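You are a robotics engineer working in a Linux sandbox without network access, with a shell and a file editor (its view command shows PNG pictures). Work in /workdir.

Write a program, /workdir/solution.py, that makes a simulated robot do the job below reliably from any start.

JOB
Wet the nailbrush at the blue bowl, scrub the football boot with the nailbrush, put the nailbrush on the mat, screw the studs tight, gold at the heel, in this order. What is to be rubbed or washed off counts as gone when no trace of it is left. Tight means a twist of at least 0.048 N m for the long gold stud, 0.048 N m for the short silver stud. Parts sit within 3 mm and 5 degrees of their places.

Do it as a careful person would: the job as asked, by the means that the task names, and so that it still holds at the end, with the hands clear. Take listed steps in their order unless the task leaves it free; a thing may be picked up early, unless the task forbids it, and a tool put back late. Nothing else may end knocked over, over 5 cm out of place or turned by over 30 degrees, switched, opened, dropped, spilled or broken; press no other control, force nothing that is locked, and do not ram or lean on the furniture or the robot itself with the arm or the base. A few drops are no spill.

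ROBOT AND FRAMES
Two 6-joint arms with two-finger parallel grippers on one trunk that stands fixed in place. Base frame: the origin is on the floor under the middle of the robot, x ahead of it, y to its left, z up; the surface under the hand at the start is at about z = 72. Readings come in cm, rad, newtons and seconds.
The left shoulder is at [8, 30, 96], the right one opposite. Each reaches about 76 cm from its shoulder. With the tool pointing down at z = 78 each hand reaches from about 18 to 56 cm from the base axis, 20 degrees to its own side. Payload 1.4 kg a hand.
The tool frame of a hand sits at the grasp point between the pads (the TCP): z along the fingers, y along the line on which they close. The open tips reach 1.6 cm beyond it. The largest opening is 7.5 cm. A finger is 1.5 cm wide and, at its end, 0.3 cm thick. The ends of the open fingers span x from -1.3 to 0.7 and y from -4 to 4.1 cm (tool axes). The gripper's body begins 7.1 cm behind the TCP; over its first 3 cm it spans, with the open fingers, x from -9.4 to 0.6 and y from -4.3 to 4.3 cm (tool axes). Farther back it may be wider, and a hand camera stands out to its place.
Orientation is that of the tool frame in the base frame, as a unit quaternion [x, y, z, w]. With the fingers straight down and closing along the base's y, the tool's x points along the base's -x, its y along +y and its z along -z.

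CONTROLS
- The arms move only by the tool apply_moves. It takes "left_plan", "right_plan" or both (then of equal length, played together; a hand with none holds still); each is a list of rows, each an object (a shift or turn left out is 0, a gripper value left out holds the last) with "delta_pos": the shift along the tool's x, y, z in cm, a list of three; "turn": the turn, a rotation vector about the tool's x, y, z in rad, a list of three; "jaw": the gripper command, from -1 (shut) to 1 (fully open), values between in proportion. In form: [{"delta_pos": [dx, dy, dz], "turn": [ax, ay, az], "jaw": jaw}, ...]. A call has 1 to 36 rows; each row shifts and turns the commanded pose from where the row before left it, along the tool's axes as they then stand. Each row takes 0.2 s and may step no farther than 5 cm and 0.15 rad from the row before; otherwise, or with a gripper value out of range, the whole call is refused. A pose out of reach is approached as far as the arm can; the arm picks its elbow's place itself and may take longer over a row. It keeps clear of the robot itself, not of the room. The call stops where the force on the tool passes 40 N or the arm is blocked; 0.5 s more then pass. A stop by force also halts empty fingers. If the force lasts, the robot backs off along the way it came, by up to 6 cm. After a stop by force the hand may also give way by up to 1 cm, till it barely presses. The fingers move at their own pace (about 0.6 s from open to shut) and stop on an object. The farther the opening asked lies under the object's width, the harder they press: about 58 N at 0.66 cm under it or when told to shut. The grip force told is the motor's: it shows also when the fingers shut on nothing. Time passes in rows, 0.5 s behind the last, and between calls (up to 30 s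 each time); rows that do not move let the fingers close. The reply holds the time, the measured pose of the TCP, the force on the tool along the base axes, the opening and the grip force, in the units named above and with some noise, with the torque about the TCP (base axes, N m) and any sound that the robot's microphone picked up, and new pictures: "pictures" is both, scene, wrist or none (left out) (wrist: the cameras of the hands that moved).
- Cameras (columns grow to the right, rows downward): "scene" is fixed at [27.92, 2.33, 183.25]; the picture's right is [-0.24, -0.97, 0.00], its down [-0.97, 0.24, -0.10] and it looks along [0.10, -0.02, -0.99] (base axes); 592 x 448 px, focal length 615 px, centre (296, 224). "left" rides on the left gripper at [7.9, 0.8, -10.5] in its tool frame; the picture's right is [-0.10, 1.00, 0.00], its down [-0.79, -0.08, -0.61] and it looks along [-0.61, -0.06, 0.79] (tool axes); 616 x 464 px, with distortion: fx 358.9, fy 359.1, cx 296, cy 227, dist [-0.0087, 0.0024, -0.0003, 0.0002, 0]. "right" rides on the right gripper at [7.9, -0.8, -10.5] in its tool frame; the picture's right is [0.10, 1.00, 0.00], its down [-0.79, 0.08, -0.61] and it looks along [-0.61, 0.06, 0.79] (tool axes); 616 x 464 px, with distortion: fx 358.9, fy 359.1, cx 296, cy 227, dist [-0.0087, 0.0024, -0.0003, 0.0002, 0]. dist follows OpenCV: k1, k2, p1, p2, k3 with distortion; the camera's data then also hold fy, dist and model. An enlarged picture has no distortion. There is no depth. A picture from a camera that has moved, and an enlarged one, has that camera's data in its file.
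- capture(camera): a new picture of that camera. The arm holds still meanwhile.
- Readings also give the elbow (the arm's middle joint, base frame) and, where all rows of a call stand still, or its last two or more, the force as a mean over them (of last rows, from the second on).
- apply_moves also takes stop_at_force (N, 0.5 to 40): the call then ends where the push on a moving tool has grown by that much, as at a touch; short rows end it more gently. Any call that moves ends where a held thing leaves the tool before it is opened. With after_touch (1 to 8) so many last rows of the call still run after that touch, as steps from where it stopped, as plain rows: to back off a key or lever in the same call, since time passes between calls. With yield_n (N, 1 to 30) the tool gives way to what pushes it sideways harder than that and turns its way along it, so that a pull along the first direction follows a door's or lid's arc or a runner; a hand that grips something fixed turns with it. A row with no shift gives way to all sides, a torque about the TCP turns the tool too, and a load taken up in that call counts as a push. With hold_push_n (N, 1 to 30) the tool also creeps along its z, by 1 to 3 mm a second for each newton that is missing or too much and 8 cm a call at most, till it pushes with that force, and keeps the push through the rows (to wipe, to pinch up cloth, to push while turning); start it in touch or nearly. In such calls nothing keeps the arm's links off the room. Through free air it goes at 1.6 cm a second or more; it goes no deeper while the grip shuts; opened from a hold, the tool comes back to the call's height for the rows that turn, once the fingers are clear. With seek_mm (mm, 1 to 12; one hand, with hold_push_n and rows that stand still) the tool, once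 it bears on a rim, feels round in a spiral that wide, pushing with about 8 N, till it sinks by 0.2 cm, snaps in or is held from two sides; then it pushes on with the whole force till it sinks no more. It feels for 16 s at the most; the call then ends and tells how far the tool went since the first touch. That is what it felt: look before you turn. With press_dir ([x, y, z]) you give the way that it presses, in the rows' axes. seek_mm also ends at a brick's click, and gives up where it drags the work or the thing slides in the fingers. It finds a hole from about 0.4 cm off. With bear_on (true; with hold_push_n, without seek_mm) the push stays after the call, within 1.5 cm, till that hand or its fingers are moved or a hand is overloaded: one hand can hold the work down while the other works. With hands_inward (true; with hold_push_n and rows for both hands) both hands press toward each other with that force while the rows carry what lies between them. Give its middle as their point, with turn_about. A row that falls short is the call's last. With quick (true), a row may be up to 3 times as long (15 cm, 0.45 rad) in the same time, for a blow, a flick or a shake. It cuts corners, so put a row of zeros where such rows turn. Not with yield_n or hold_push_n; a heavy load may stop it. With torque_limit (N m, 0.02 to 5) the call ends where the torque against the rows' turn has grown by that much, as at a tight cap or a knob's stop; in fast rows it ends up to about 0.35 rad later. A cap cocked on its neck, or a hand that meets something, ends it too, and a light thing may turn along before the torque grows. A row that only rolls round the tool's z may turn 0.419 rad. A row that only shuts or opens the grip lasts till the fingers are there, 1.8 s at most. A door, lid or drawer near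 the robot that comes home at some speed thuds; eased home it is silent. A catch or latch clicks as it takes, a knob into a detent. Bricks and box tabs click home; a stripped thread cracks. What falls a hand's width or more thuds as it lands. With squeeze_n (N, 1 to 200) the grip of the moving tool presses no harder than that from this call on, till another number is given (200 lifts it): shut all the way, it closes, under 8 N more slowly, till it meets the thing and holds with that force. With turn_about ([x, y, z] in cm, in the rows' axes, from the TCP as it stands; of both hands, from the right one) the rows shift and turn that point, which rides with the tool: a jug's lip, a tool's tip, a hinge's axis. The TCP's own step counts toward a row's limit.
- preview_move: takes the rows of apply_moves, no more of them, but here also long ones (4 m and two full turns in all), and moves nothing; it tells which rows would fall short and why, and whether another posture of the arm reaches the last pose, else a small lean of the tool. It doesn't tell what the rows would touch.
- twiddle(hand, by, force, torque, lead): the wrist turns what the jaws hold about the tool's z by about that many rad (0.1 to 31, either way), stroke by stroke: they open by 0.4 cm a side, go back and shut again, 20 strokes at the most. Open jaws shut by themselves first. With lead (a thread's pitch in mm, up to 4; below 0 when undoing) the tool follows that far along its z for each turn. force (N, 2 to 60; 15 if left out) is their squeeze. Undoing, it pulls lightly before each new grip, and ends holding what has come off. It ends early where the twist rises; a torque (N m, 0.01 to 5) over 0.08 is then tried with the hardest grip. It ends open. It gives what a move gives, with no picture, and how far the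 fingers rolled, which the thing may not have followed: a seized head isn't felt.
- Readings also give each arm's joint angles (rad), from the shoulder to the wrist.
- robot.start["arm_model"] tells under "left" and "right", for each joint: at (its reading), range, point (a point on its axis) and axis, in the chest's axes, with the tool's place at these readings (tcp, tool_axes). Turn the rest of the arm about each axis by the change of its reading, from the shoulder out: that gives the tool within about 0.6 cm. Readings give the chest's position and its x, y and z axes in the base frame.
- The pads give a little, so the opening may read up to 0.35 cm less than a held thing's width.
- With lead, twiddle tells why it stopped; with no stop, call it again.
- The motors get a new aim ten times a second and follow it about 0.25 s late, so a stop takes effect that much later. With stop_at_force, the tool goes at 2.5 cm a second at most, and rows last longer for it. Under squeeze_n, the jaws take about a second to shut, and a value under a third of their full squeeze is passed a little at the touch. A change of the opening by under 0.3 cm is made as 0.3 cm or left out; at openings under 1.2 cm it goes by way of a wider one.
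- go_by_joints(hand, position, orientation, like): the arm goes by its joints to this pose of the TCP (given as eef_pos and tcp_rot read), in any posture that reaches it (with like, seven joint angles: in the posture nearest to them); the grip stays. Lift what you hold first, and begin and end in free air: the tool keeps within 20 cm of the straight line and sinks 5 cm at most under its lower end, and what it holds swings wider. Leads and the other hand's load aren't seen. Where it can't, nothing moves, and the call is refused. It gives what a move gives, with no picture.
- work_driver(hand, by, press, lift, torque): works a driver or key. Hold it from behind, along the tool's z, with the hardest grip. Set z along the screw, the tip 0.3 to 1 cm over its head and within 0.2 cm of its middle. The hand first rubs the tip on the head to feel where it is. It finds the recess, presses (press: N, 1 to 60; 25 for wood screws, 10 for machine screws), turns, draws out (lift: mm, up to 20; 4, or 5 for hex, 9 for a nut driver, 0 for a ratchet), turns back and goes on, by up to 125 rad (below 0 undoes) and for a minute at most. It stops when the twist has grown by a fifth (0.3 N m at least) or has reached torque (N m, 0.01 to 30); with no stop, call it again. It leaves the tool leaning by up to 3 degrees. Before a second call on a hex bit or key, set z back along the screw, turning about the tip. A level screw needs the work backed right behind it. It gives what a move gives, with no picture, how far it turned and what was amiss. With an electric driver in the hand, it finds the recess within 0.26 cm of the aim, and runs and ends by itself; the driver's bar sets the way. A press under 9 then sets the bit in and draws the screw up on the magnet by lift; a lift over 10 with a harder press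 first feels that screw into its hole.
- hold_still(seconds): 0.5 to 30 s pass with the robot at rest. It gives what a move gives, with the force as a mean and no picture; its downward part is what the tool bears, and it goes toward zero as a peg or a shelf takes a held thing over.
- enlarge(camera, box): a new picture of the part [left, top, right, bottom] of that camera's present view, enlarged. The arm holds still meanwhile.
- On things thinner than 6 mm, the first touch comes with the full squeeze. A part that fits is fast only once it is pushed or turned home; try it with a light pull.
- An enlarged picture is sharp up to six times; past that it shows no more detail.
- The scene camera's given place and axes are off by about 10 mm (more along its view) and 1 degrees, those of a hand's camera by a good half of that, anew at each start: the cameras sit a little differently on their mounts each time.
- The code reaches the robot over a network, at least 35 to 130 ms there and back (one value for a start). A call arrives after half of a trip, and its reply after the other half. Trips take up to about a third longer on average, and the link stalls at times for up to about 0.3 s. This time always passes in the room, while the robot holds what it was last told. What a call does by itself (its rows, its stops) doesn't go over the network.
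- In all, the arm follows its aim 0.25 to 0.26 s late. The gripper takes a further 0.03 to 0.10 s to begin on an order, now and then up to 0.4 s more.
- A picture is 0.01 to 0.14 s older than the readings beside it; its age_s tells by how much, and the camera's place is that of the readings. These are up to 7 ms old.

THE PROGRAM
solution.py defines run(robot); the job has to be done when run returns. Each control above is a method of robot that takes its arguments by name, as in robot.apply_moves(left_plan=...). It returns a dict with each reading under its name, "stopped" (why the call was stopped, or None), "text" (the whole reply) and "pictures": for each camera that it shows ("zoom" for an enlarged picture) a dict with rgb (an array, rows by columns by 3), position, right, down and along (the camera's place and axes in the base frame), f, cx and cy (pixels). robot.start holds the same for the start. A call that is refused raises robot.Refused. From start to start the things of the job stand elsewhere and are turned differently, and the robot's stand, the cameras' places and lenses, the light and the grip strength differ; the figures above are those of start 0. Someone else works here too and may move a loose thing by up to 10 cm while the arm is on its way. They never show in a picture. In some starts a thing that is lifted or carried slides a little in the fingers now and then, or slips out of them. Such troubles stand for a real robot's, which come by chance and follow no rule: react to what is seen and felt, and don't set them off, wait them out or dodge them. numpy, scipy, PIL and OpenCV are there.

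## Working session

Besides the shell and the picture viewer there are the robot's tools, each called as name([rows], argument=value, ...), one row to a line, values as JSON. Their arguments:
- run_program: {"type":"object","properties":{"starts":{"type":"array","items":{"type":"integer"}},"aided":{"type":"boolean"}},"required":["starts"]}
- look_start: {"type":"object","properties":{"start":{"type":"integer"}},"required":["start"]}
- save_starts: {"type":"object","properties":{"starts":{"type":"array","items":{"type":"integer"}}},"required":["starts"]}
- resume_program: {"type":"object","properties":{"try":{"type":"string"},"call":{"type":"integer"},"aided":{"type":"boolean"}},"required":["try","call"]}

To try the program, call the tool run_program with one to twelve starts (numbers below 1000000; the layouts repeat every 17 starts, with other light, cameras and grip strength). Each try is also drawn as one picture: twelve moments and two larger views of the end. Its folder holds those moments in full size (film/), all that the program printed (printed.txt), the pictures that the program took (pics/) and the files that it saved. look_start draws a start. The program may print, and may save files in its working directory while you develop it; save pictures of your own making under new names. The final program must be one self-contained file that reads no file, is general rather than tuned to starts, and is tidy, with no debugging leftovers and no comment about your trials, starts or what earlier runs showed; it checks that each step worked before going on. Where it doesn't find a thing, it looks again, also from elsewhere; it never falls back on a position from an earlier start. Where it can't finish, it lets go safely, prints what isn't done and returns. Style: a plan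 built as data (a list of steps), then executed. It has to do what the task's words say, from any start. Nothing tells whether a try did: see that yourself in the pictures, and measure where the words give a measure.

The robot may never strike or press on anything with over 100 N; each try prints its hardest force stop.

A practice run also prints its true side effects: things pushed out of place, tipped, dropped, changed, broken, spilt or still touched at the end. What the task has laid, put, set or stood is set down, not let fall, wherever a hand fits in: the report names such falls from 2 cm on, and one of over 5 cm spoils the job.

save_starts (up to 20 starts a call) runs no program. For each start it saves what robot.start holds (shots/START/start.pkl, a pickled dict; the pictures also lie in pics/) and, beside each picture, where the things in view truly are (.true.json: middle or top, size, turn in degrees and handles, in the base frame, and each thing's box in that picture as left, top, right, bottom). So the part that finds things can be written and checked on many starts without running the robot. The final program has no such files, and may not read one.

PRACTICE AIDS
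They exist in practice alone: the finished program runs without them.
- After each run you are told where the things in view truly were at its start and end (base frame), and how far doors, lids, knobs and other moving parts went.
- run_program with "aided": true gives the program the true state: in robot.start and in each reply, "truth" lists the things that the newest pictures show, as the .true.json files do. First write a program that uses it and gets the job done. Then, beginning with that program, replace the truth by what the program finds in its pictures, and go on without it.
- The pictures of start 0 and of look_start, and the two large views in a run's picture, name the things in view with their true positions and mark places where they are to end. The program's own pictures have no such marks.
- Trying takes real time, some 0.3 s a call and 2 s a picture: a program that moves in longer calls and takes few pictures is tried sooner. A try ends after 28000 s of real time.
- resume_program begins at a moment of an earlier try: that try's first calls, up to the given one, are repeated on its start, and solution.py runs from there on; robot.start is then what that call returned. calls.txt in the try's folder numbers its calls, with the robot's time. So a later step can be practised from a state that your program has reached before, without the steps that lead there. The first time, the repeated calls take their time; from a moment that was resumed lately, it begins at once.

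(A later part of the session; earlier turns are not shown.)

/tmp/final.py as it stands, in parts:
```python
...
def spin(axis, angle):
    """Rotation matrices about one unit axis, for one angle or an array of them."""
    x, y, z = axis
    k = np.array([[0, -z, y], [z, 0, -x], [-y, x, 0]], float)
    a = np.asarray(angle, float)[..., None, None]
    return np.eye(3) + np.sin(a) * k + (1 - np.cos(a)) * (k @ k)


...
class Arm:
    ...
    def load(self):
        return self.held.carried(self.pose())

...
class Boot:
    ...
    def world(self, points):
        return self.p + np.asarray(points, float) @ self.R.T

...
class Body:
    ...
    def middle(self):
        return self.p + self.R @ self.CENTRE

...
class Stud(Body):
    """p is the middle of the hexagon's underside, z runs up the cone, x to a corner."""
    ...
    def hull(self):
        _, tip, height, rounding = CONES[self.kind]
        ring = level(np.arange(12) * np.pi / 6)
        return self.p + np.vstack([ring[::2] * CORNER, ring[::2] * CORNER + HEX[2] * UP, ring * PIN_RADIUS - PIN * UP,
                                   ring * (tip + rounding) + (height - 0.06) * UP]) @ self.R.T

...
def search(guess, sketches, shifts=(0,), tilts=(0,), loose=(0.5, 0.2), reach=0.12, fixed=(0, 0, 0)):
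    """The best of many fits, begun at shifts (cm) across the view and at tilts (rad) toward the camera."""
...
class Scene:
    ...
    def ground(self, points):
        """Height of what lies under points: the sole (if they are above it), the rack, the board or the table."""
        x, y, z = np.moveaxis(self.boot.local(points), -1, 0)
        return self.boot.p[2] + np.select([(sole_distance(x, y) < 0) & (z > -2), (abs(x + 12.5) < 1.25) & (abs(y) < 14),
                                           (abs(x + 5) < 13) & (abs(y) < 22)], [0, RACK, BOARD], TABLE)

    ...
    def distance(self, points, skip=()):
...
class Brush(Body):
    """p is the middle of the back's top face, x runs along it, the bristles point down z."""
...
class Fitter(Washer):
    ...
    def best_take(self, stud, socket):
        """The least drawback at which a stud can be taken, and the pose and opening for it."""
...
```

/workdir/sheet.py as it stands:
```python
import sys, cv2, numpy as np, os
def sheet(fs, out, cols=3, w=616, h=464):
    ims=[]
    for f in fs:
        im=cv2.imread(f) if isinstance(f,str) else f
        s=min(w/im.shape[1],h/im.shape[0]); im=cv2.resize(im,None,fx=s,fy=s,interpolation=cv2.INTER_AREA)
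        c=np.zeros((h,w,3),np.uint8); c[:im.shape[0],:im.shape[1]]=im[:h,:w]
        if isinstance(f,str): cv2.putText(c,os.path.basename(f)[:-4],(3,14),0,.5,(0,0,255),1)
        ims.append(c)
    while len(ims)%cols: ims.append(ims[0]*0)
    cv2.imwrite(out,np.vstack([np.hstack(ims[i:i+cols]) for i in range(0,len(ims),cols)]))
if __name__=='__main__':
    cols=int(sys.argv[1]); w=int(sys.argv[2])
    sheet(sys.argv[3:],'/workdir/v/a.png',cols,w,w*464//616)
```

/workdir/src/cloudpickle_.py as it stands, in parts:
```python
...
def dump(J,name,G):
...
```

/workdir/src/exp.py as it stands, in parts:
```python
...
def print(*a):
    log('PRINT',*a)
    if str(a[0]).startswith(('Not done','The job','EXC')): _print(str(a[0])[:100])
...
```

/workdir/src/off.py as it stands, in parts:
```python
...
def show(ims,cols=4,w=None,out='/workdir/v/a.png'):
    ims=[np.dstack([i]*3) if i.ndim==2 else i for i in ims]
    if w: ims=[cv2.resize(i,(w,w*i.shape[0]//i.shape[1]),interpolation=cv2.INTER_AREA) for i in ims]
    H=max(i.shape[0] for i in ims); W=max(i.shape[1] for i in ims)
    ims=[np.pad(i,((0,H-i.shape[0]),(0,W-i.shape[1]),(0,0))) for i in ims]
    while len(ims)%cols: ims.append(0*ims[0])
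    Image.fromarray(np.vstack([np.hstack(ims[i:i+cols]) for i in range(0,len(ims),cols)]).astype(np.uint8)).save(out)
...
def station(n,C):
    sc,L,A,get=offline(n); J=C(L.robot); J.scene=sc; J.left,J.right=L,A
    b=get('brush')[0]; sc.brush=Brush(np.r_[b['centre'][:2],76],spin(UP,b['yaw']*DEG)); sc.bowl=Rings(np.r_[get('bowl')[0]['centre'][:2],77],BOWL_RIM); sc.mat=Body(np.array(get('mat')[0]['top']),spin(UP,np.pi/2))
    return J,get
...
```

```bash
cd /workdir; grep -n "DONE\|FAILED\|TROUBLE\|take?\|exa\|lay\|survey" runs/029_start119/log.txt | cut -c1-170 | sed -n 7,75p
```

```text
55:DONE calibrate the left hand for the studs t 277.1 cpu 20
58:t277 #149 survey
59:   exa 29 g 0.34 mid [40.34 15.65 73.98] t1 y-2 in [-10.81   4.84  14.15] lean -17 | old stud [40.4, 15.7, 74.1] y-122.0 t0
60:   exa 30 g 0.37 mid [28.11  5.08 72.72] t89 y-172 in [ 0.72 -5.49 18.99] lean -100 | old stud [28.1, 5.3, 72.8] y9.0 t90
61:   exa 31 s 0.31 mid [35.83 26.79 74.08] t1 y6 in [-6.66 16.07 15.28] lean -17 | ver stud [35.8, 26.9, 73.9] y66.0 t0
62:   exa 32 s 0.35 mid [41.36  4.48 73.9 ] t1 y28 in [-11.61  -6.34  14.02] lean -16 | ver stud [41.5, 4.5, 73.9] y89.0 t0
63:   exa 33 s 0.28 mid [42.3  -9.23 73.75] t1 y33 in [-12.31 -20.07  13.99] lean -16 | ver stud [42.5, -9.2, 73.9] y153.0 t0
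64:   exa 34 s 0.34 mid [37.45 11.48 74.22] t0 y21 in [-7.9   0.74 14.8 ] lean -17 | ver stud [37.5, 11.5, 74.3] y-39.0 t0
65:   exa 35 s 0.39 mid [35.53 27.01 73.88] t3 y6 in [ 1.48 -0.55 17.03] lean -15 | ver stud [35.8, 26.9, 73.9] y66.0 t0
66:   exa 36 s 0.31 mid [42.95 -9.24 73.88] t0 y34 in [ 1.02  0.23 17.31] lean 17 | ver stud [42.5, -9.2, 73.9] y153.0 t0
67:   take? s [ -8.93  -4.57 -12.57] t1 0.87 3.1 in [0.22 0.   1.32] lean 50 yaw -32
68:   take? s [-12.84   2.43 -12.17] t0 1.32 3.1 in [0.33 0.   1.45] lean 45 yaw -39
69:   take? s [-14.74  17.96 -12.56] t3 0.75 3.1 in [ 0.22 -0.    1.32] lean 44 yaw -54
70:   take? s [ -7.36 -18.29 -12.57] t0 0.51 3.1 in [0.22 0.   1.32] lean 45 yaw -26
72:   exa 37 s 0.29 mid [42.79 -9.53 73.93] t1 y34 in [ 1.76 -0.56  2.9 ] lean 44 | ver stud [42.5, -9.2, 73.9] y153.0 t0
75:   take? s [ -8.93  -4.57 -12.57] t1 0.87 3.1 in [0.22 0.   1.32] lean 50 yaw -32
76:   take? s [-12.84   2.43 -12.17] t0 1.32 3.1 in [0.33 0.   1.45] lean 45 yaw -39
77:   take? s [-14.74  17.96 -12.56] t3 0.75 3.1 in [ 0.22 -0.    1.32] lean 44 yaw -54
78:   take? s [ -7.52 -18.59 -12.57] t1 0.92 3.1 in [0.22 0.   1.32] lean 44 yaw -56
80:   exa 40 s 0.36 mid [35.94 26.71 73.69] t1 y6 in [1.52 0.58 3.76] lean 44 | ver stud [35.8, 26.9, 73.9] y66.0 t0
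83:   take? s [ -8.93  -4.57 -12.57] t1 0.87 3.1 in [0.22 0.   1.32] lean 50 yaw -32
84:   take? s [-12.84   2.43 -12.17] t0 1.32 3.1 in [0.33 0.   1.45] lean 45 yaw -39
85:   take? s [-14.33  17.66 -12.57] t1 1.01 3.1 in [0.22 0.   1.32] lean 45 yaw 66
86:   take? s [ -7.52 -18.59 -12.57] t1 0.92 3.1 in [0.22 0.   1.32] lean 44 yaw -56
88:   exa 43 s 0.40 mid [41.55  4.15 73.89] t1 y29 in [1.87 0.25 3.39] lean 49 | ver stud [41.5, 4.5, 73.9] y89.0 t0
152:DONE screw a silver stud tight in the far toe socket t 649.0 cpu 39
154:   take? s [-12.84   2.43 -12.17] t0 1.32 3.1 in [0.33 0.   1.45] lean 45 yaw -39
155:   take? s [-14.33  17.66 -12.57] t1 1.01 3.1 in [0.22 0.   1.32] lean 45 yaw 66
156:   take? s [ -7.52 -18.59 -12.57] t1 0.92 3.1 in [0.22 0.   1.32] lean 44 yaw -56
158:   exa 63 s 0.29 mid [42.97 -9.32 73.89] t90 y155 in [1.81 0.16 2.84] lean -45 | ver stud [42.8, -8.9, 73.7] y154.0 t90
159:   take? s [-12.84   2.43 -12.17] t0 1.32 3.1 in [0.33 0.   1.45] lean 45 yaw -39
160:   take? s [-14.33  17.66 -12.57] t1 1.01 3.1 in [0.22 0.   1.32] lean 45 yaw 66
161:   take? s [ -7.33 -18.38 -12.65] t90 inf None None
163:   exa 64 s 0.34 mid [35.98 26.62 73.6 ] t36 y60 in [ 1.99 -0.49  3.47] lean 72 | ver stud [36.0, 26.6, 73.8] y59.0 t35
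164:   take? s [-12.84   2.43 -12.17] t0 1.32 3.1 in [0.33 0.   1.45] lean 45 yaw -39
165:   take? s [-14.29  17.57 -12.61] t36 1.10 3.1 in [0.22 0.   1.32] lean 41 yaw 24
166:   take? s [ -7.33 -18.38 -12.65] t90 inf None None
168:   exa 65 s 0.32 mid [36.03 26.56 73.51] t34 y-11 in [0.52 0.09 4.1 ] lean 39 | ver stud [36.0, 26.6, 73.8] y59.0 t35
235:DONE screw a silver stud tight in the near toe socket t 999.0 cpu 51
237:   take? s [-12.84   2.43 -12.17] t0 1.32 3.1 in [0.33 0.   1.45] lean 45 yaw -39
238:   take? s [ -7.33 -18.38 -12.65] t90 inf None None
240:   exa 88 s 0.35 mid [37.71 11.04 74.19] t1 y21 in [1.48 0.19 3.59] lean 43 | ver stud [37.5, 11.5, 74.3] y-39.0 t0
306:DONE screw a silver stud tight in the far middle socket t 1320.1 cpu 59
308:   take? s [ -7.33 -18.38 -12.65] t90 inf None None
309:TROUBLE Trouble('no silver stud can be taken') ['screw_in:401', 'fetch:230']
311:t1320 #649 survey
312:   exa 110 g 0.34 mid [40.18 15.63 73.9 ] t1 y-2 in [-11.18   4.73  13.77] lean -18 | old stud [40.4, 15.7, 74.1] y-122.0 t0
313:   exa 111 g 0.36 mid [27.93  5.06 72.72] t89 y-172 in [ 0.34 -5.64 18.6 ] lean -101 | old stud [28.1, 5.3, 72.8] y9.0 t90
314:   exa 112 s 0.29 mid [42.53 -9.11 73.48] t89 y154 in [-13.13 -20.05  13.59] lean 71 | ver stud [42.8, -8.9, 73.7] y154.0 t90
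315:   exa 113 s 0.32 mid [43.   -9.01 74.07] t90 y155 in [ 0.73  0.15 16.74] lean 108 | ver stud [42.8, -8.9, 73.7] y154.0 t90
316:   take? s [ -7.31 -18.06 -12.64] t90 inf None None
317:TROUBLE Trouble('no silver stud can be taken') ['screw_in:401', 'fetch:230']
319:t1330 #657 survey
320:   exa 114 g 0.34 mid [40.18 15.64 73.92] t1 y57 in [-11.08   4.43  13.77] lean -17 | old stud [40.4, 15.7, 74.1] y-122.0 t0
321:   exa 115 g 0.37 mid [27.91  5.09 72.71] t89 y-173 in [ 0.55 -5.78 18.6 ] lean -102 | old stud [28.1, 5.3, 72.8] y9.0 t90
322:   exa 116 s 0.31 mid [42.46 -9.05 73.53] t90 y154 in [-12.68 -20.31  13.49] lean 73 | ver stud [42.8, -8.9, 73.7] y154.0 t90
323:   exa 117 s 0.21 mid [ 39.41 -15.71  73.94] t33 y148 in [ -9.46 -26.88  14.01] lean -38 | ver stud [42.8, -8.9, 73.7] y154.0 t90
324:   exa 118 s 0.32 mid [43.05 -8.98 74.06] t90 y155 in [ 0.48 -0.01 16.93] lean 108 | ver stud [42.8, -8.9, 73.7] y154.0 t90
325:   take? s [ -7.26 -18.04 -12.64] t90 inf None None
326:TROUBLE Trouble('no silver stud can be taken') ['screw_in:401', 'fetch:230']
328:t1339 #666 survey
329:   exa 119 g 0.34 mid [40.2  15.62 73.9 ] t1 y-2 in [-11.11   4.62  13.66] lean -17 | old stud [40.4, 15.7, 74.1] y-122.0 t0
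330:   exa 120 g 0.38 mid [27.95  5.06 72.77] t89 y-172 in [ 0.51 -5.64 18.41] lean -105 | old stud [28.1, 5.3, 72.8] y9.0 t90
331:   exa 121 s 0.31 mid [42.5  -9.05 73.56] t89 y154 in [-12.79 -20.1   13.34] lean 72 | ver stud [42.8, -8.9, 73.7] y154.0 t90
332:   exa 122 g 0.30 mid [40.48 15.54 73.67] t5 y-3 in [-0.67  0.06 25.12] lean -4 | old stud [40.4, 15.7, 74.1] y-122.0 t0
333:   exa 123 s 0.31 mid [42.88 -9.14 74.07] t90 y154 in [ 0.78 -0.18 16.9 ] lean 109 | ver stud [42.8, -8.9, 73.7] y154.0 t90
334:   take? s [ -7.43 -18.2  -12.64] t90 inf None None
335:TROUBLE Trouble('no silver stud can be taken') ['screw_in:401', 'fetch:230']
337:t1354 #676 survey
```

```bash
cd /workdir; sed -n '70,92p;157,172p' runs/029_start119/log.txt | cut -c1-190; cd runs/029_start119; python3 /workdir/sheet.py 4 400 fit037.jpg fit038.jpg fit039.jpg fit040.jpg fit041.jpg fit042.jpg fit043.jpg fit044.jpg fit045.jpg fit063.jpg fit064.jpg fit065.jpg; ls /workdir/v
```

```text
   take? s [ -7.36 -18.29 -12.57] t0 0.51 3.1 in [0.22 0.   1.32] lean 45 yaw -26
t293 #162 take_stud 3.1
   exa 37 s 0.29 mid [42.79 -9.53 73.93] t1 y34 in [ 1.76 -0.56  2.9 ] lean 44 | ver stud [42.5, -9.2, 73.9] y153.0 t0
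   see 38 s 0.22 mid [42.06 -8.93 74.41] t13 y32 in [0.32 0.01 0.4 ] lean 58 | ver stud [42.9, -8.8, 73.7] y153.0 t90
   see 39 s 0.24 mid [42.38 -9.41 74.37] t5 y28 in [ 0.08 -0.08  0.77] lean 50 | ver stud [42.8, -8.9, 73.7] y155.0 t90
   take? s [ -8.93  -4.57 -12.57] t1 0.87 3.1 in [0.22 0.   1.32] lean 50 yaw -32
   take? s [-12.84   2.43 -12.17] t0 1.32 3.1 in [0.33 0.   1.45] lean 45 yaw -39
   take? s [-14.74  17.96 -12.56] t3 0.75 3.1 in [ 0.22 -0.    1.32] lean 44 yaw -54
   take? s [ -7.52 -18.59 -12.57] t1 0.92 3.1 in [0.22 0.   1.32] lean 44 yaw -56
t311 #178 take_stud 3.1
   exa 40 s 0.36 mid [35.94 26.71 73.69] t1 y6 in [1.52 0.58 3.76] lean 44 | ver stud [35.8, 26.9, 73.9] y66.0 t0
   see 41 s 0.19 mid [35.36 26.67 74.08] t7 y11 in [ 0.16 -0.52  1.  ] lean 52 | ver stud [36.0, 26.6, 73.8] y59.0 t35
   see 42 s 0.20 mid [35.56 26.86 73.17] t3 y7 in [ 0.87 -0.22  1.6 ] lean 46 | ver stud [36.0, 26.6, 73.8] y59.0 t35
   take? s [ -8.93  -4.57 -12.57] t1 0.87 3.1 in [0.22 0.   1.32] lean 50 yaw -32
   take? s [-12.84   2.43 -12.17] t0 1.32 3.1 in [0.33 0.   1.45] lean 45 yaw -39
   take? s [-14.33  17.66 -12.57] t1 1.01 3.1 in [0.22 0.   1.32] lean 45 yaw 66
   take? s [ -7.52 -18.59 -12.57] t1 0.92 3.1 in [0.22 0.   1.32] lean 44 yaw -56
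t328 #192 take_stud 3.1
   exa 43 s 0.40 mid [41.55  4.15 73.89] t1 y29 in [1.87 0.25 3.39] lean 49 | ver stud [41.5, 4.5, 73.9] y89.0 t0
   see 44 s 0.45 mid [41.58  4.33 73.85] t0 y29 in [0.28 0.11 1.33] lean 51 | ver stud [41.5, 4.5, 73.9] y89.0 t0
   see 45 s 0.46 mid [41.57  4.32 73.84] t0 y30 in [ 0.3  -0.02  1.31] lean 51 | ver stud [41.5, 4.5, 73.9] y89.0 t0
    taken t347 at [41.64  4.27 73.91] yaw -31.0 open 1.58 grip 32.3 F [-1.07  0.82  1.03] M [0.0, 0.04, -0.01]  
   see 46 s 0.43 mid [41.54  4.3  76.69] t2 y30 in [0.28 0.   1.36] lean 53 | ver stud [41.3, 4.6, 76.7] y89.0 t0
t649 #335 take_stud 3.1
   exa 63 s 0.29 mid [42.97 -9.32 73.89] t90 y155 in [1.81 0.16 2.84] lean -45 | ver stud [42.8, -8.9, 73.7] y154.0 t90
   take? s [-12.84   2.43 -12.17] t0 1.32 3.1 in [0.33 0.   1.45] lean 45 yaw -39
   take? s [-14.33  17.66 -12.57] t1 1.01 3.1 in [0.22 0.   1.32] lean 45 yaw 66
   take? s [ -7.33 -18.38 -12.65] t90 inf None None
t656 #340 take_stud 3.1
   exa 64 s 0.34 mid [35.98 26.62 73.6 ] t36 y60 in [ 1.99 -0.49  3.47] lean 72 | ver stud [36.0, 26.6, 73.8] y59.0 t35
   take? s [-12.84   2.43 -12.17] t0 1.32 3.1 in [0.33 0.   1.45] lean 45 yaw -39
   take? s [-14.29  17.57 -12.61] t36 1.10 3.1 in [0.22 0.   1.32] lean 41 yaw 24
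   take? s [ -7.33 -18.38 -12.65] t90 inf None None
t665 #345 take_stud 3.1
   exa 65 s 0.32 mid [36.03 26.56 73.51] t34 y-11 in [0.52 0.09 4.1 ] lean 39 | ver stud [36.0, 26.6, 73.8] y59.0 t35
   see 66 s 0.48 mid [36.01 26.63 73.57] t35 y-11 in [ 0.11 -0.09  1.24] lean 41 | ver stud [36.0, 26.6, 73.8] y59.0 t35
   see 67 s 0.50 mid [36.   26.51 73.54] t35 y-11 in [ 0.29 -0.17  1.28] lean 41 | ver stud [36.0, 26.6, 73.8] y59.0 t35
   see 68 s 0.49 mid [35.98 26.55 73.56] t35 y-11 in [0.29 0.02 1.28] lean 41 | ver stud [36.0, 26.6, 73.8] y59.0 t35
    taken t688 at [36.04 26.57 73.51] yaw 24.7 open 1.82 grip 36.1 F [-0.47 -0.11 -0.02] M [-0.01, -0.05, 0.03]  
a.png
b.png
sheet0.png
sheet1.png
sheet2.png
```

View /workdir/v/a.png

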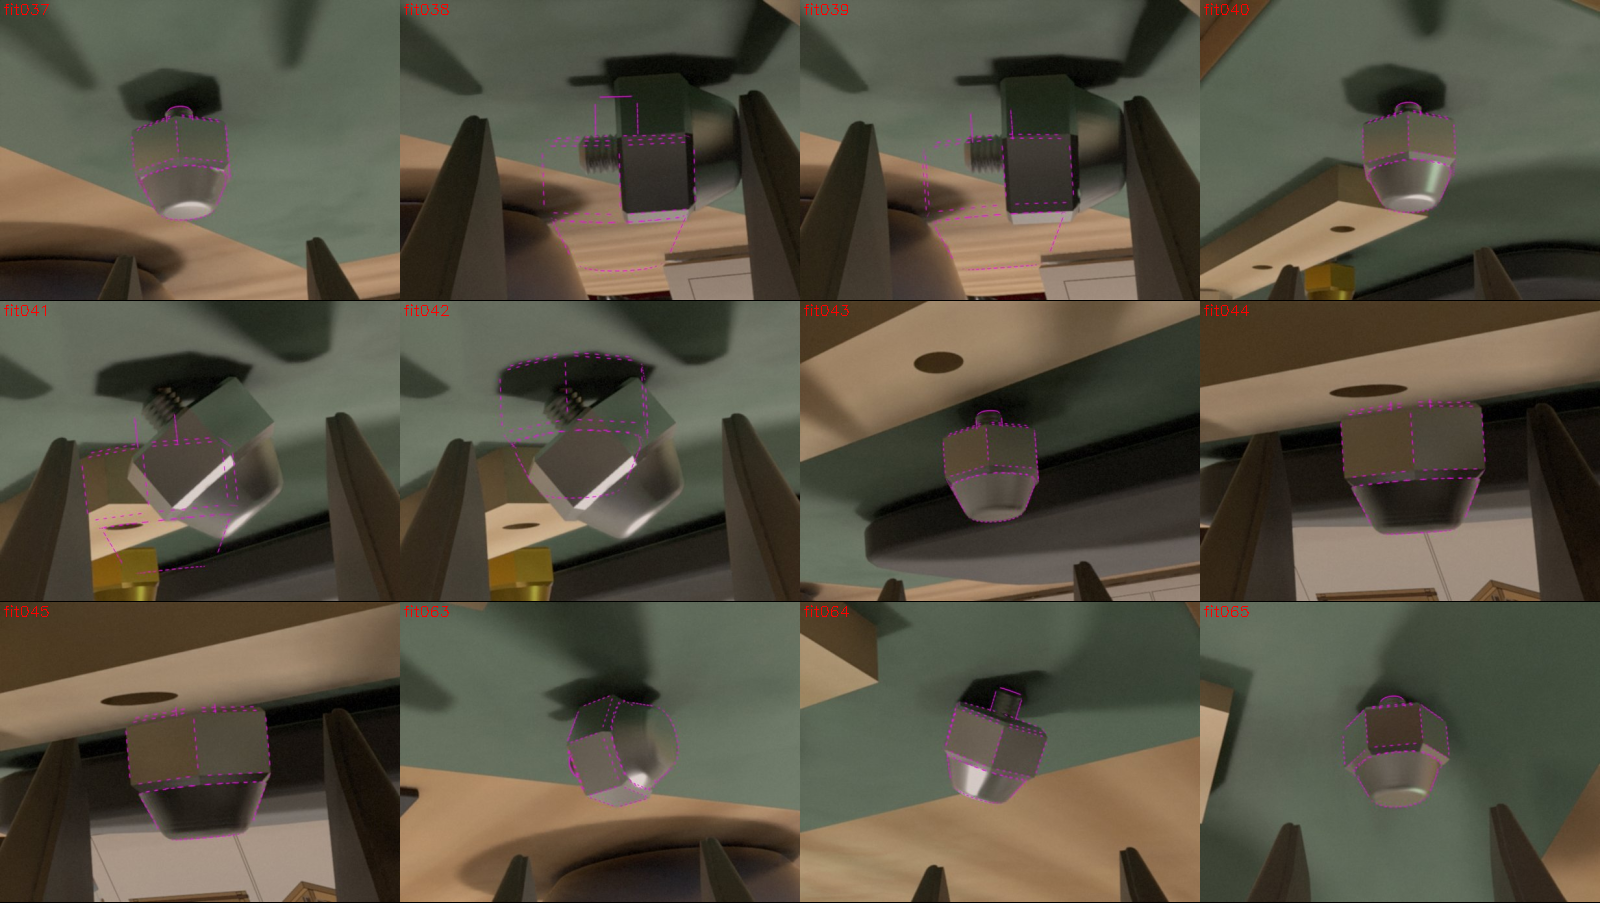

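```bash
cd /workdir; cat > /tmp/k.py <<'E'
import re,glob,numpy as np
num=lambda s:[float(x) for x in re.findall(r'-?\d+\.?\d*',s)]
rows=[]
for f in sorted(glob.glob('runs/02[89]_*/log.txt')):
    L=open(f).read().split('\n')
    for i,l in enumerate(L):
        if 'take_stud' in l and l.startswith('t') and 'exa' in L[i+1] and L[i+2].strip().startswith('see'):
            a=num(re.search(r' in \[(.*?)\]',L[i+1]).group(1)); b=num(re.search(r' in \[(.*?)\]',L[i+2]).group(1))
            t0=L[i+1].split(' t')[-1]; t1=L[i+2].split(' t')[-1]
            j=i+2
            while L[j].strip().startswith('see'): j+=1
            ok='taken' in L[j]; t2=L[j-1].split(' t')[-1]
            rows.append((*a,*b,ok))
            if not ok or t0!=t2: print(f[5:17],i,a,b,t0,t1,t2,ok,j-i-2)
r=np.array(rows); np.set_printoptions(precision=2,suppress=True)
print(len(r)); print(np.percentile(r,[1,10,50,90,99],axis=0)); 
k=abs(r[:,1])>.4; print(r[k])
E
python3 /tmp/k.py
```

```text
028_start105 161 [0.26, 0.53, 3.97] [0.19, -0.22, 1.59] 41 41 40 True 6
028_start107 454 [1.46, -0.88, 3.79] [0.49, -0.16, 1.42] 0 35 35 False 2
029_start119 70 [1.76, -0.56, 2.9] [0.32, 0.01, 0.4] 0 90 90 False 2
029_start119 78 [1.52, 0.58, 3.76] [0.16, -0.52, 1.0] 0 35 35 False 2
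029_start122 94 [1.76, 0.61, 3.2] [0.48, 0.24, 1.63] 0 35 35 False 2
174
[[-1.51 -0.65  2.82 -0.22 -0.29  1.05  0.  ]
 [-0.34 -0.41  3.12 -0.06 -0.11  1.26  1.  ]
 [ 1.28  0.04  3.58  0.28  0.    1.35  1.  ]
 [ 1.76  0.43  4.07  0.44  0.09  1.49  1.  ]
 [ 2.07  0.67  4.3   0.61  0.16  1.68  1.  ]]
[[ 1.67  0.57  3.39  0.37 -0.1   1.29  1.  ]
 [ 0.26  0.53  3.97  0.19 -0.22  1.59  1.  ]
 [ 0.96 -0.57  3.36  0.32 -0.    1.42  1.  ]
 [ 2.06 -0.5   3.4   0.25 -0.08  1.39  1.  ]
 [ 1.46 -0.88  3.79  0.49 -0.16  1.42  0.  ]
 [ 1.22  0.58  3.63  0.33 -0.03  1.56  1.  ]
 [ 1.29  0.44  4.36  0.72 -0.02  1.5   1.  ]
 [ 0.61 -0.48  4.16  0.3   0.11  1.58  1.  ]
 [ 0.81 -0.62  3.86  0.45  0.06  1.45  1.  ]
 [-0.75 -0.49  3.81 -0.15  0.03  1.53  1.  ]
 [ 2.1  -0.46  3.12  0.26  0.04  1.41  1.  ]
 [ 1.62 -0.41  3.36  0.29  0.05  1.39  1.  ]
 [ 1.25  0.56  4.26  0.34 -0.04  1.78  1.  ]
 [ 1.6   0.74  3.89  0.5   0.05  1.4   1.  ]
 [-0.44 -0.64  3.96  0.32 -0.1   1.43  1.  ]
 [ 1.39 -0.41  3.47  0.29 -0.06  1.39  1.  ]
 [ 1.56 -0.64  3.37  0.41  0.12  1.41  1.  ]
 [ 1.82  0.47  3.47  0.36 -0.03  1.28  1.  ]
 [ 1.6  -0.66  3.43  0.35 -0.06  1.37  1.  ]
 [ 0.78  0.42  4.13  0.2  -0.    1.64  1.  ]
 [ 1.72 -0.43  3.45  0.37 -0.1   1.46  1.  ]
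 [ 2.03  0.61  3.12  0.15  0.09  1.3   1.  ]
 [ 1.59  0.46  3.89  0.37 -0.01  1.52  1.  ]
 [ 1.76 -0.56  2.9   0.32  0.01  0.4   0.  ]
 [ 1.52  0.58  3.76  0.16 -0.52  1.    0.  ]
 [ 1.36  0.51  3.36  0.39 -0.11  1.36  1.  ]
 [ 0.09 -0.41  3.53  0.27  0.02  1.47  1.  ]
 [ 1.39  0.44  3.62  0.3   0.02  1.47  1.  ]
 [ 1.76  0.61  3.2   0.48  0.24  1.63  0.  ]
 [ 1.92  0.88  4.05  0.41  0.03  1.51  1.  ]
 [ 1.42 -0.42  3.78  0.14  0.06  1.39  1.  ]
 [ 1.39  0.5   3.32  0.21  0.01  1.34  1.  ]
 [ 0.35 -0.5   3.91 -0.02 -0.13  1.37  1.  ]
 [ 0.27  0.59  3.54  0.22 -0.02  1.56  1.  ]
 [ 1.62  0.42  3.44  0.24 -0.02  1.38  1.  ]
 [ 1.78 -0.54  3.42  0.39  0.11  1.4   1.  ]
 [ 1.34 -0.5   3.59  0.38  0.    1.31  1.  ]
 [-1.52  0.52  3.5  -0.21  0.    1.4   1.  ]
 [ 0.19  0.65  3.46  0.24 -0.06  1.37  1.  ]
 [ 1.76 -0.57  3.18  0.46 -0.13  1.25  1.  ]]
```

```bash
cd /workdir; cat > /tmp/c.py <<'E'
exec(open('/workdir/src/off.py').read())
T=pickle.load(open('/workdir/layouts.pkl','rb'))
import collections
out=[]
for n in range(17):
    b=[t for t in T[n] if 'boot' in t['name']][0]['centre']
    for t in T[n]:
        if 'stud' in t['name']: out.append((t['centre'][0]-b[0],t['centre'][1]-b[1],t['tilt'],n))
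o=np.array(out); print(collections.Counter((o[:,2]/10).round()*10)); print(o[:,:2].min(0),o[:,:2].max(0)); print(o[o[:,2]>5])
E
python3 /tmp/c.py
```

```text
Counter({np.float64(0.0): 80, np.float64(90.0): 9, np.float64(40.0): 6, np.float64(110.0): 4, np.float64(180.0): 2, np.float64(120.0): 1})
[-22.9 -19.4] [-1.6 21.5]
[[-21.9  -3.7  90.    0. ]
 [-16.5  10.5 109.    3. ]
 [-10.5   5.3  37.    3. ]
 [-14.6 -11.8  41.    3. ]
 [-22.9  19.7  90.    4. ]
 [-13.7  15.4  37.    5. ]
 [ -9.7   6.3  90.    5. ]
 [-20.    5.6  90.    6. ]
 [-20.2  -7.2 120.    6. ]
 [-21.2  15.4 180.    7. ]
 [-15.3   0.3  90.    9. ]
 [-20.6   7.   90.   10. ]
 [-22.6  21.5  90.   10. ]
 [-20.3   9.5 109.   11. ]
 [-10.3   2.8  44.   11. ]
 [-21.3  -3.2 180.   12. ]
 [-20.6  11.   90.   13. ]
 [-14.2  15.4  36.   14. ]
 [-21.5  -2.7  90.   14. ]
 [-16.1   2.8 109.   15. ]
 [-13.4 -15.3  36.   15. ]
 [ -8.8  -0.7 109.   16. ]]
```

```bash
cd /workdir; cat > /tmp/c.py <<'E'
exec(open('/workdir/src/off.py').read())
rng=np.random.default_rng(1); res=[]
Js={n:station(n,Worker)[0] for n in (0,1,2,4,6,7,9,10,12,15)}
for J in Js.values(): J.scene.searched=True; J.scene.brush=Brush(J.scene.mat.p+3.7*UP,J.scene.mat.R)
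t0=time.time()
for k in range(900):
    n=list(Js)[k%10]; J=Js[n]; sc=J.scene; kind='silver'
    wide=k>=500
    loc=np.array([rng.uniform(-24,-2),rng.uniform(-20,22),0]) if not wide else np.array([rng.uniform(-25,14),rng.uniform(-42,27),0])
    tilt,roll=[(35,0),(42,30),(90,30),(90,30),(120,30),(180,0)][rng.integers(6)]
    s=Stud(kind,np.zeros(3),spin(UP,rng.uniform(0,7))@spin((0,1,0),tilt*DEG)@spin(UP,roll*DEG))
    p=sc.boot.world(loc-5*UP); s.p=s.p-s.middle*[1,1,0]+[p[0],p[1],sc.ground(p)-s.hull()[:,2].min()]
    sc.studs=[]
    if sc.distance(s.middle+1.2*UP)<1.0 or (abs(loc[0]+12.5)<2.2 and abs(loc[0]+12.5)>.5 and abs(loc[1])<15): continue
    sc.studs=[s]; L=J.left
    a=J.best_take(s,2)[0]; b=np.nan
    if a>50:
        J.left=J.right; b=J.best_take(s,2)[0]; J.left=L
    res.append((wide,n,*loc[:2],*s.middle[:2],tilt,a,b))
r=np.array(res); pickle.dump(r,open('/tmp/cov.pkl','wb')); print(time.time()-t0)
for w in (0,1):
    x=r[r[:,0]==w]; print(len(x),'left fails',(x[:,7]>50).mean(),'both',(x[:,8]>50).mean())
    im=np.full((560,360,3),255,np.uint8)
    for row in x: cv2.circle(im,(int((row[2]+27)*8),int((28-row[3])*8)),4,(0,160,0) if row[7]<50 else (0,0,255) if row[8]<50 else (255,0,0),-1)
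    res.append(im)
show(res[-2:],2)
x=r[(r[:,0]==0)&(r[:,7]>50)]; print(x[:,1:].round(1)[:40])
E
python3 /tmp/c.py
```

```text
33.077385902404785
410 left fails 0.08292682926829269 both 0.06829268292682927
325 left fails 0.3630769230769231 both 0.24615384615384617
[[ 15.  -10.3  12.6  34.7  31.6  90.    inf   inf]
 [  6.   -6.    8.7  49.   22.7 120.    inf   inf]
 [  2.   -3.8  14.7  56.2  38.7  90.    inf   inf]
 [  6.   -5.7 -17.4  49.3  -3.4 120.    inf   7.9]
 [ 12.   -7.   13.2  48.   32.2 120.    inf   inf]
 [  0.  -18.2  -7.9  31.8   1.1  90.    inf   inf]
 [  7.  -18.1  -8.1  31.9  10.9  90.    inf   inf]
 [  4.   -6.1  -0.4  53.9  18.6  90.    inf   inf]
 [  0.   -9.   -1.5  41.    7.5  90.    inf   inf]
 [ 12.   -5.2 -10.7  49.8   8.3  42.    inf   inf]
 [ 15.  -21.   -2.2  24.   16.8  90.    inf   inf]
 [ 12.   -5.9  -7.4  49.1  11.6 120.    inf   inf]
 [ 10.   -7.4 -16.7  52.6  -7.7  90.    inf   7.4]
 [ 15.   -6.4  -6.   38.6  13.   42.    inf   inf]
 [  9.   -5.9 -10.   54.1   4.   35.    inf   inf]
 [  6.   -6.3  -0.6  48.7  13.4 120.    inf   inf]
 [ 12.   -2.6  15.2  52.4  34.2  90.    inf   inf]
 [ 15.  -18.7  -6.   26.3  13.   35.    inf   7.9]
 [  7.   -9.9   3.5  40.1  22.5  90.    inf   inf]
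 [  2.   -5.8  -7.8  54.2  16.2  90.    inf   inf]
 [  1.   -5.8  10.7  44.2  24.7 120.    inf   inf]
 [  0.   -6.   -8.3  44.    0.7  90.    inf   inf]
 [ 12.   -6.2  -1.9  48.8  17.1  42.    inf   inf]
 [  2.   -3.5 -13.5  56.5  10.5  90.    inf   inf]
 [  6.   -6.6   5.4  48.4  19.4  90.    inf   inf]
 [  9.   -7.5 -11.5  52.5   2.5 120.    inf   8.2]
 [ 10.   -3.5  13.2  56.5  22.2  35.    inf   inf]
 [  2.  -19.1  -0.   40.9  24.   90.    inf   inf]
 [  6.   -4.2 -18.6  50.8  -4.6  90.    inf   7.6]
 [  1.  -18.4   3.2  31.6  17.2  90.    inf   inf]
 [  1.   -4.5 -16.4  45.5  -2.4  90.    inf   8.5]
 [  6.   -3.3 -13.6  51.7   0.4  90.    inf   inf]
 [  6.   -6.2  -1.5  48.8  12.5  90.    inf   inf]
 [  2.   -6.2  -5.   53.8  19.   90.    inf   inf]]
```

```bash
cd /workdir; grep -n "^    !" runs/029_*/log.txt | grep -v "torque\|twist" | cut -c1-260 | head -20
```

```text
runs/029_start128/log.txt:335:    ! 710 apply_moves stopped in row 3 (left hand): the force on the tool passed its limit at 40 N (the readings are from after the stop); the commanded pose is now the measured one stopped in row 3 (left hand): the force on the t
runs/029_start129/log.txt:231:    ! 493 apply_moves stopped in row 3 (left hand): the force on the tool passed its limit at 40 N (the readings are from after the stop); the commanded pose is now the measured one stopped in row 3 (left hand): the force on the t
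runs/029_start129/log.txt:246:    ! 527 apply_moves stopped in row 3 (left hand): the force on the tool passed its limit at 40 N (the readings are from after the stop); the commanded pose is now the measured one stopped in row 3 (left hand): the force on the t
runs/029_start129/log.txt:271:    ! 585 apply_moves stopped in row 11 (left hand): the held thing left the tool; the commanded pose is now the measured one stopped in row 11 (left hand): the held thing left the tool; the commanded pose is now the measured one
runs/029_start129/log.txt:278:    ! 598 apply_moves stopped in row 10 (left hand): the held thing left the tool; the commanded pose is now the measured one stopped in row 10 (left hand): the held thing left the tool; the commanded pose is now the measured one
runs/029_start129/log.txt:285:    ! 611 apply_moves stopped in row 11 (left hand): the held thing left the tool; the commanded pose is now the measured one stopped in row 11 (left hand): the held thing left the tool; the commanded pose is now the measured one
runs/029_start129/log.txt:338:    ! 725 apply_moves stopped in row 3 (left hand): the force on the tool passed its limit at 40 N (the readings are from after the stop); the commanded pose is now the measured one stopped in row 3 (left hand): the force on the t
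```

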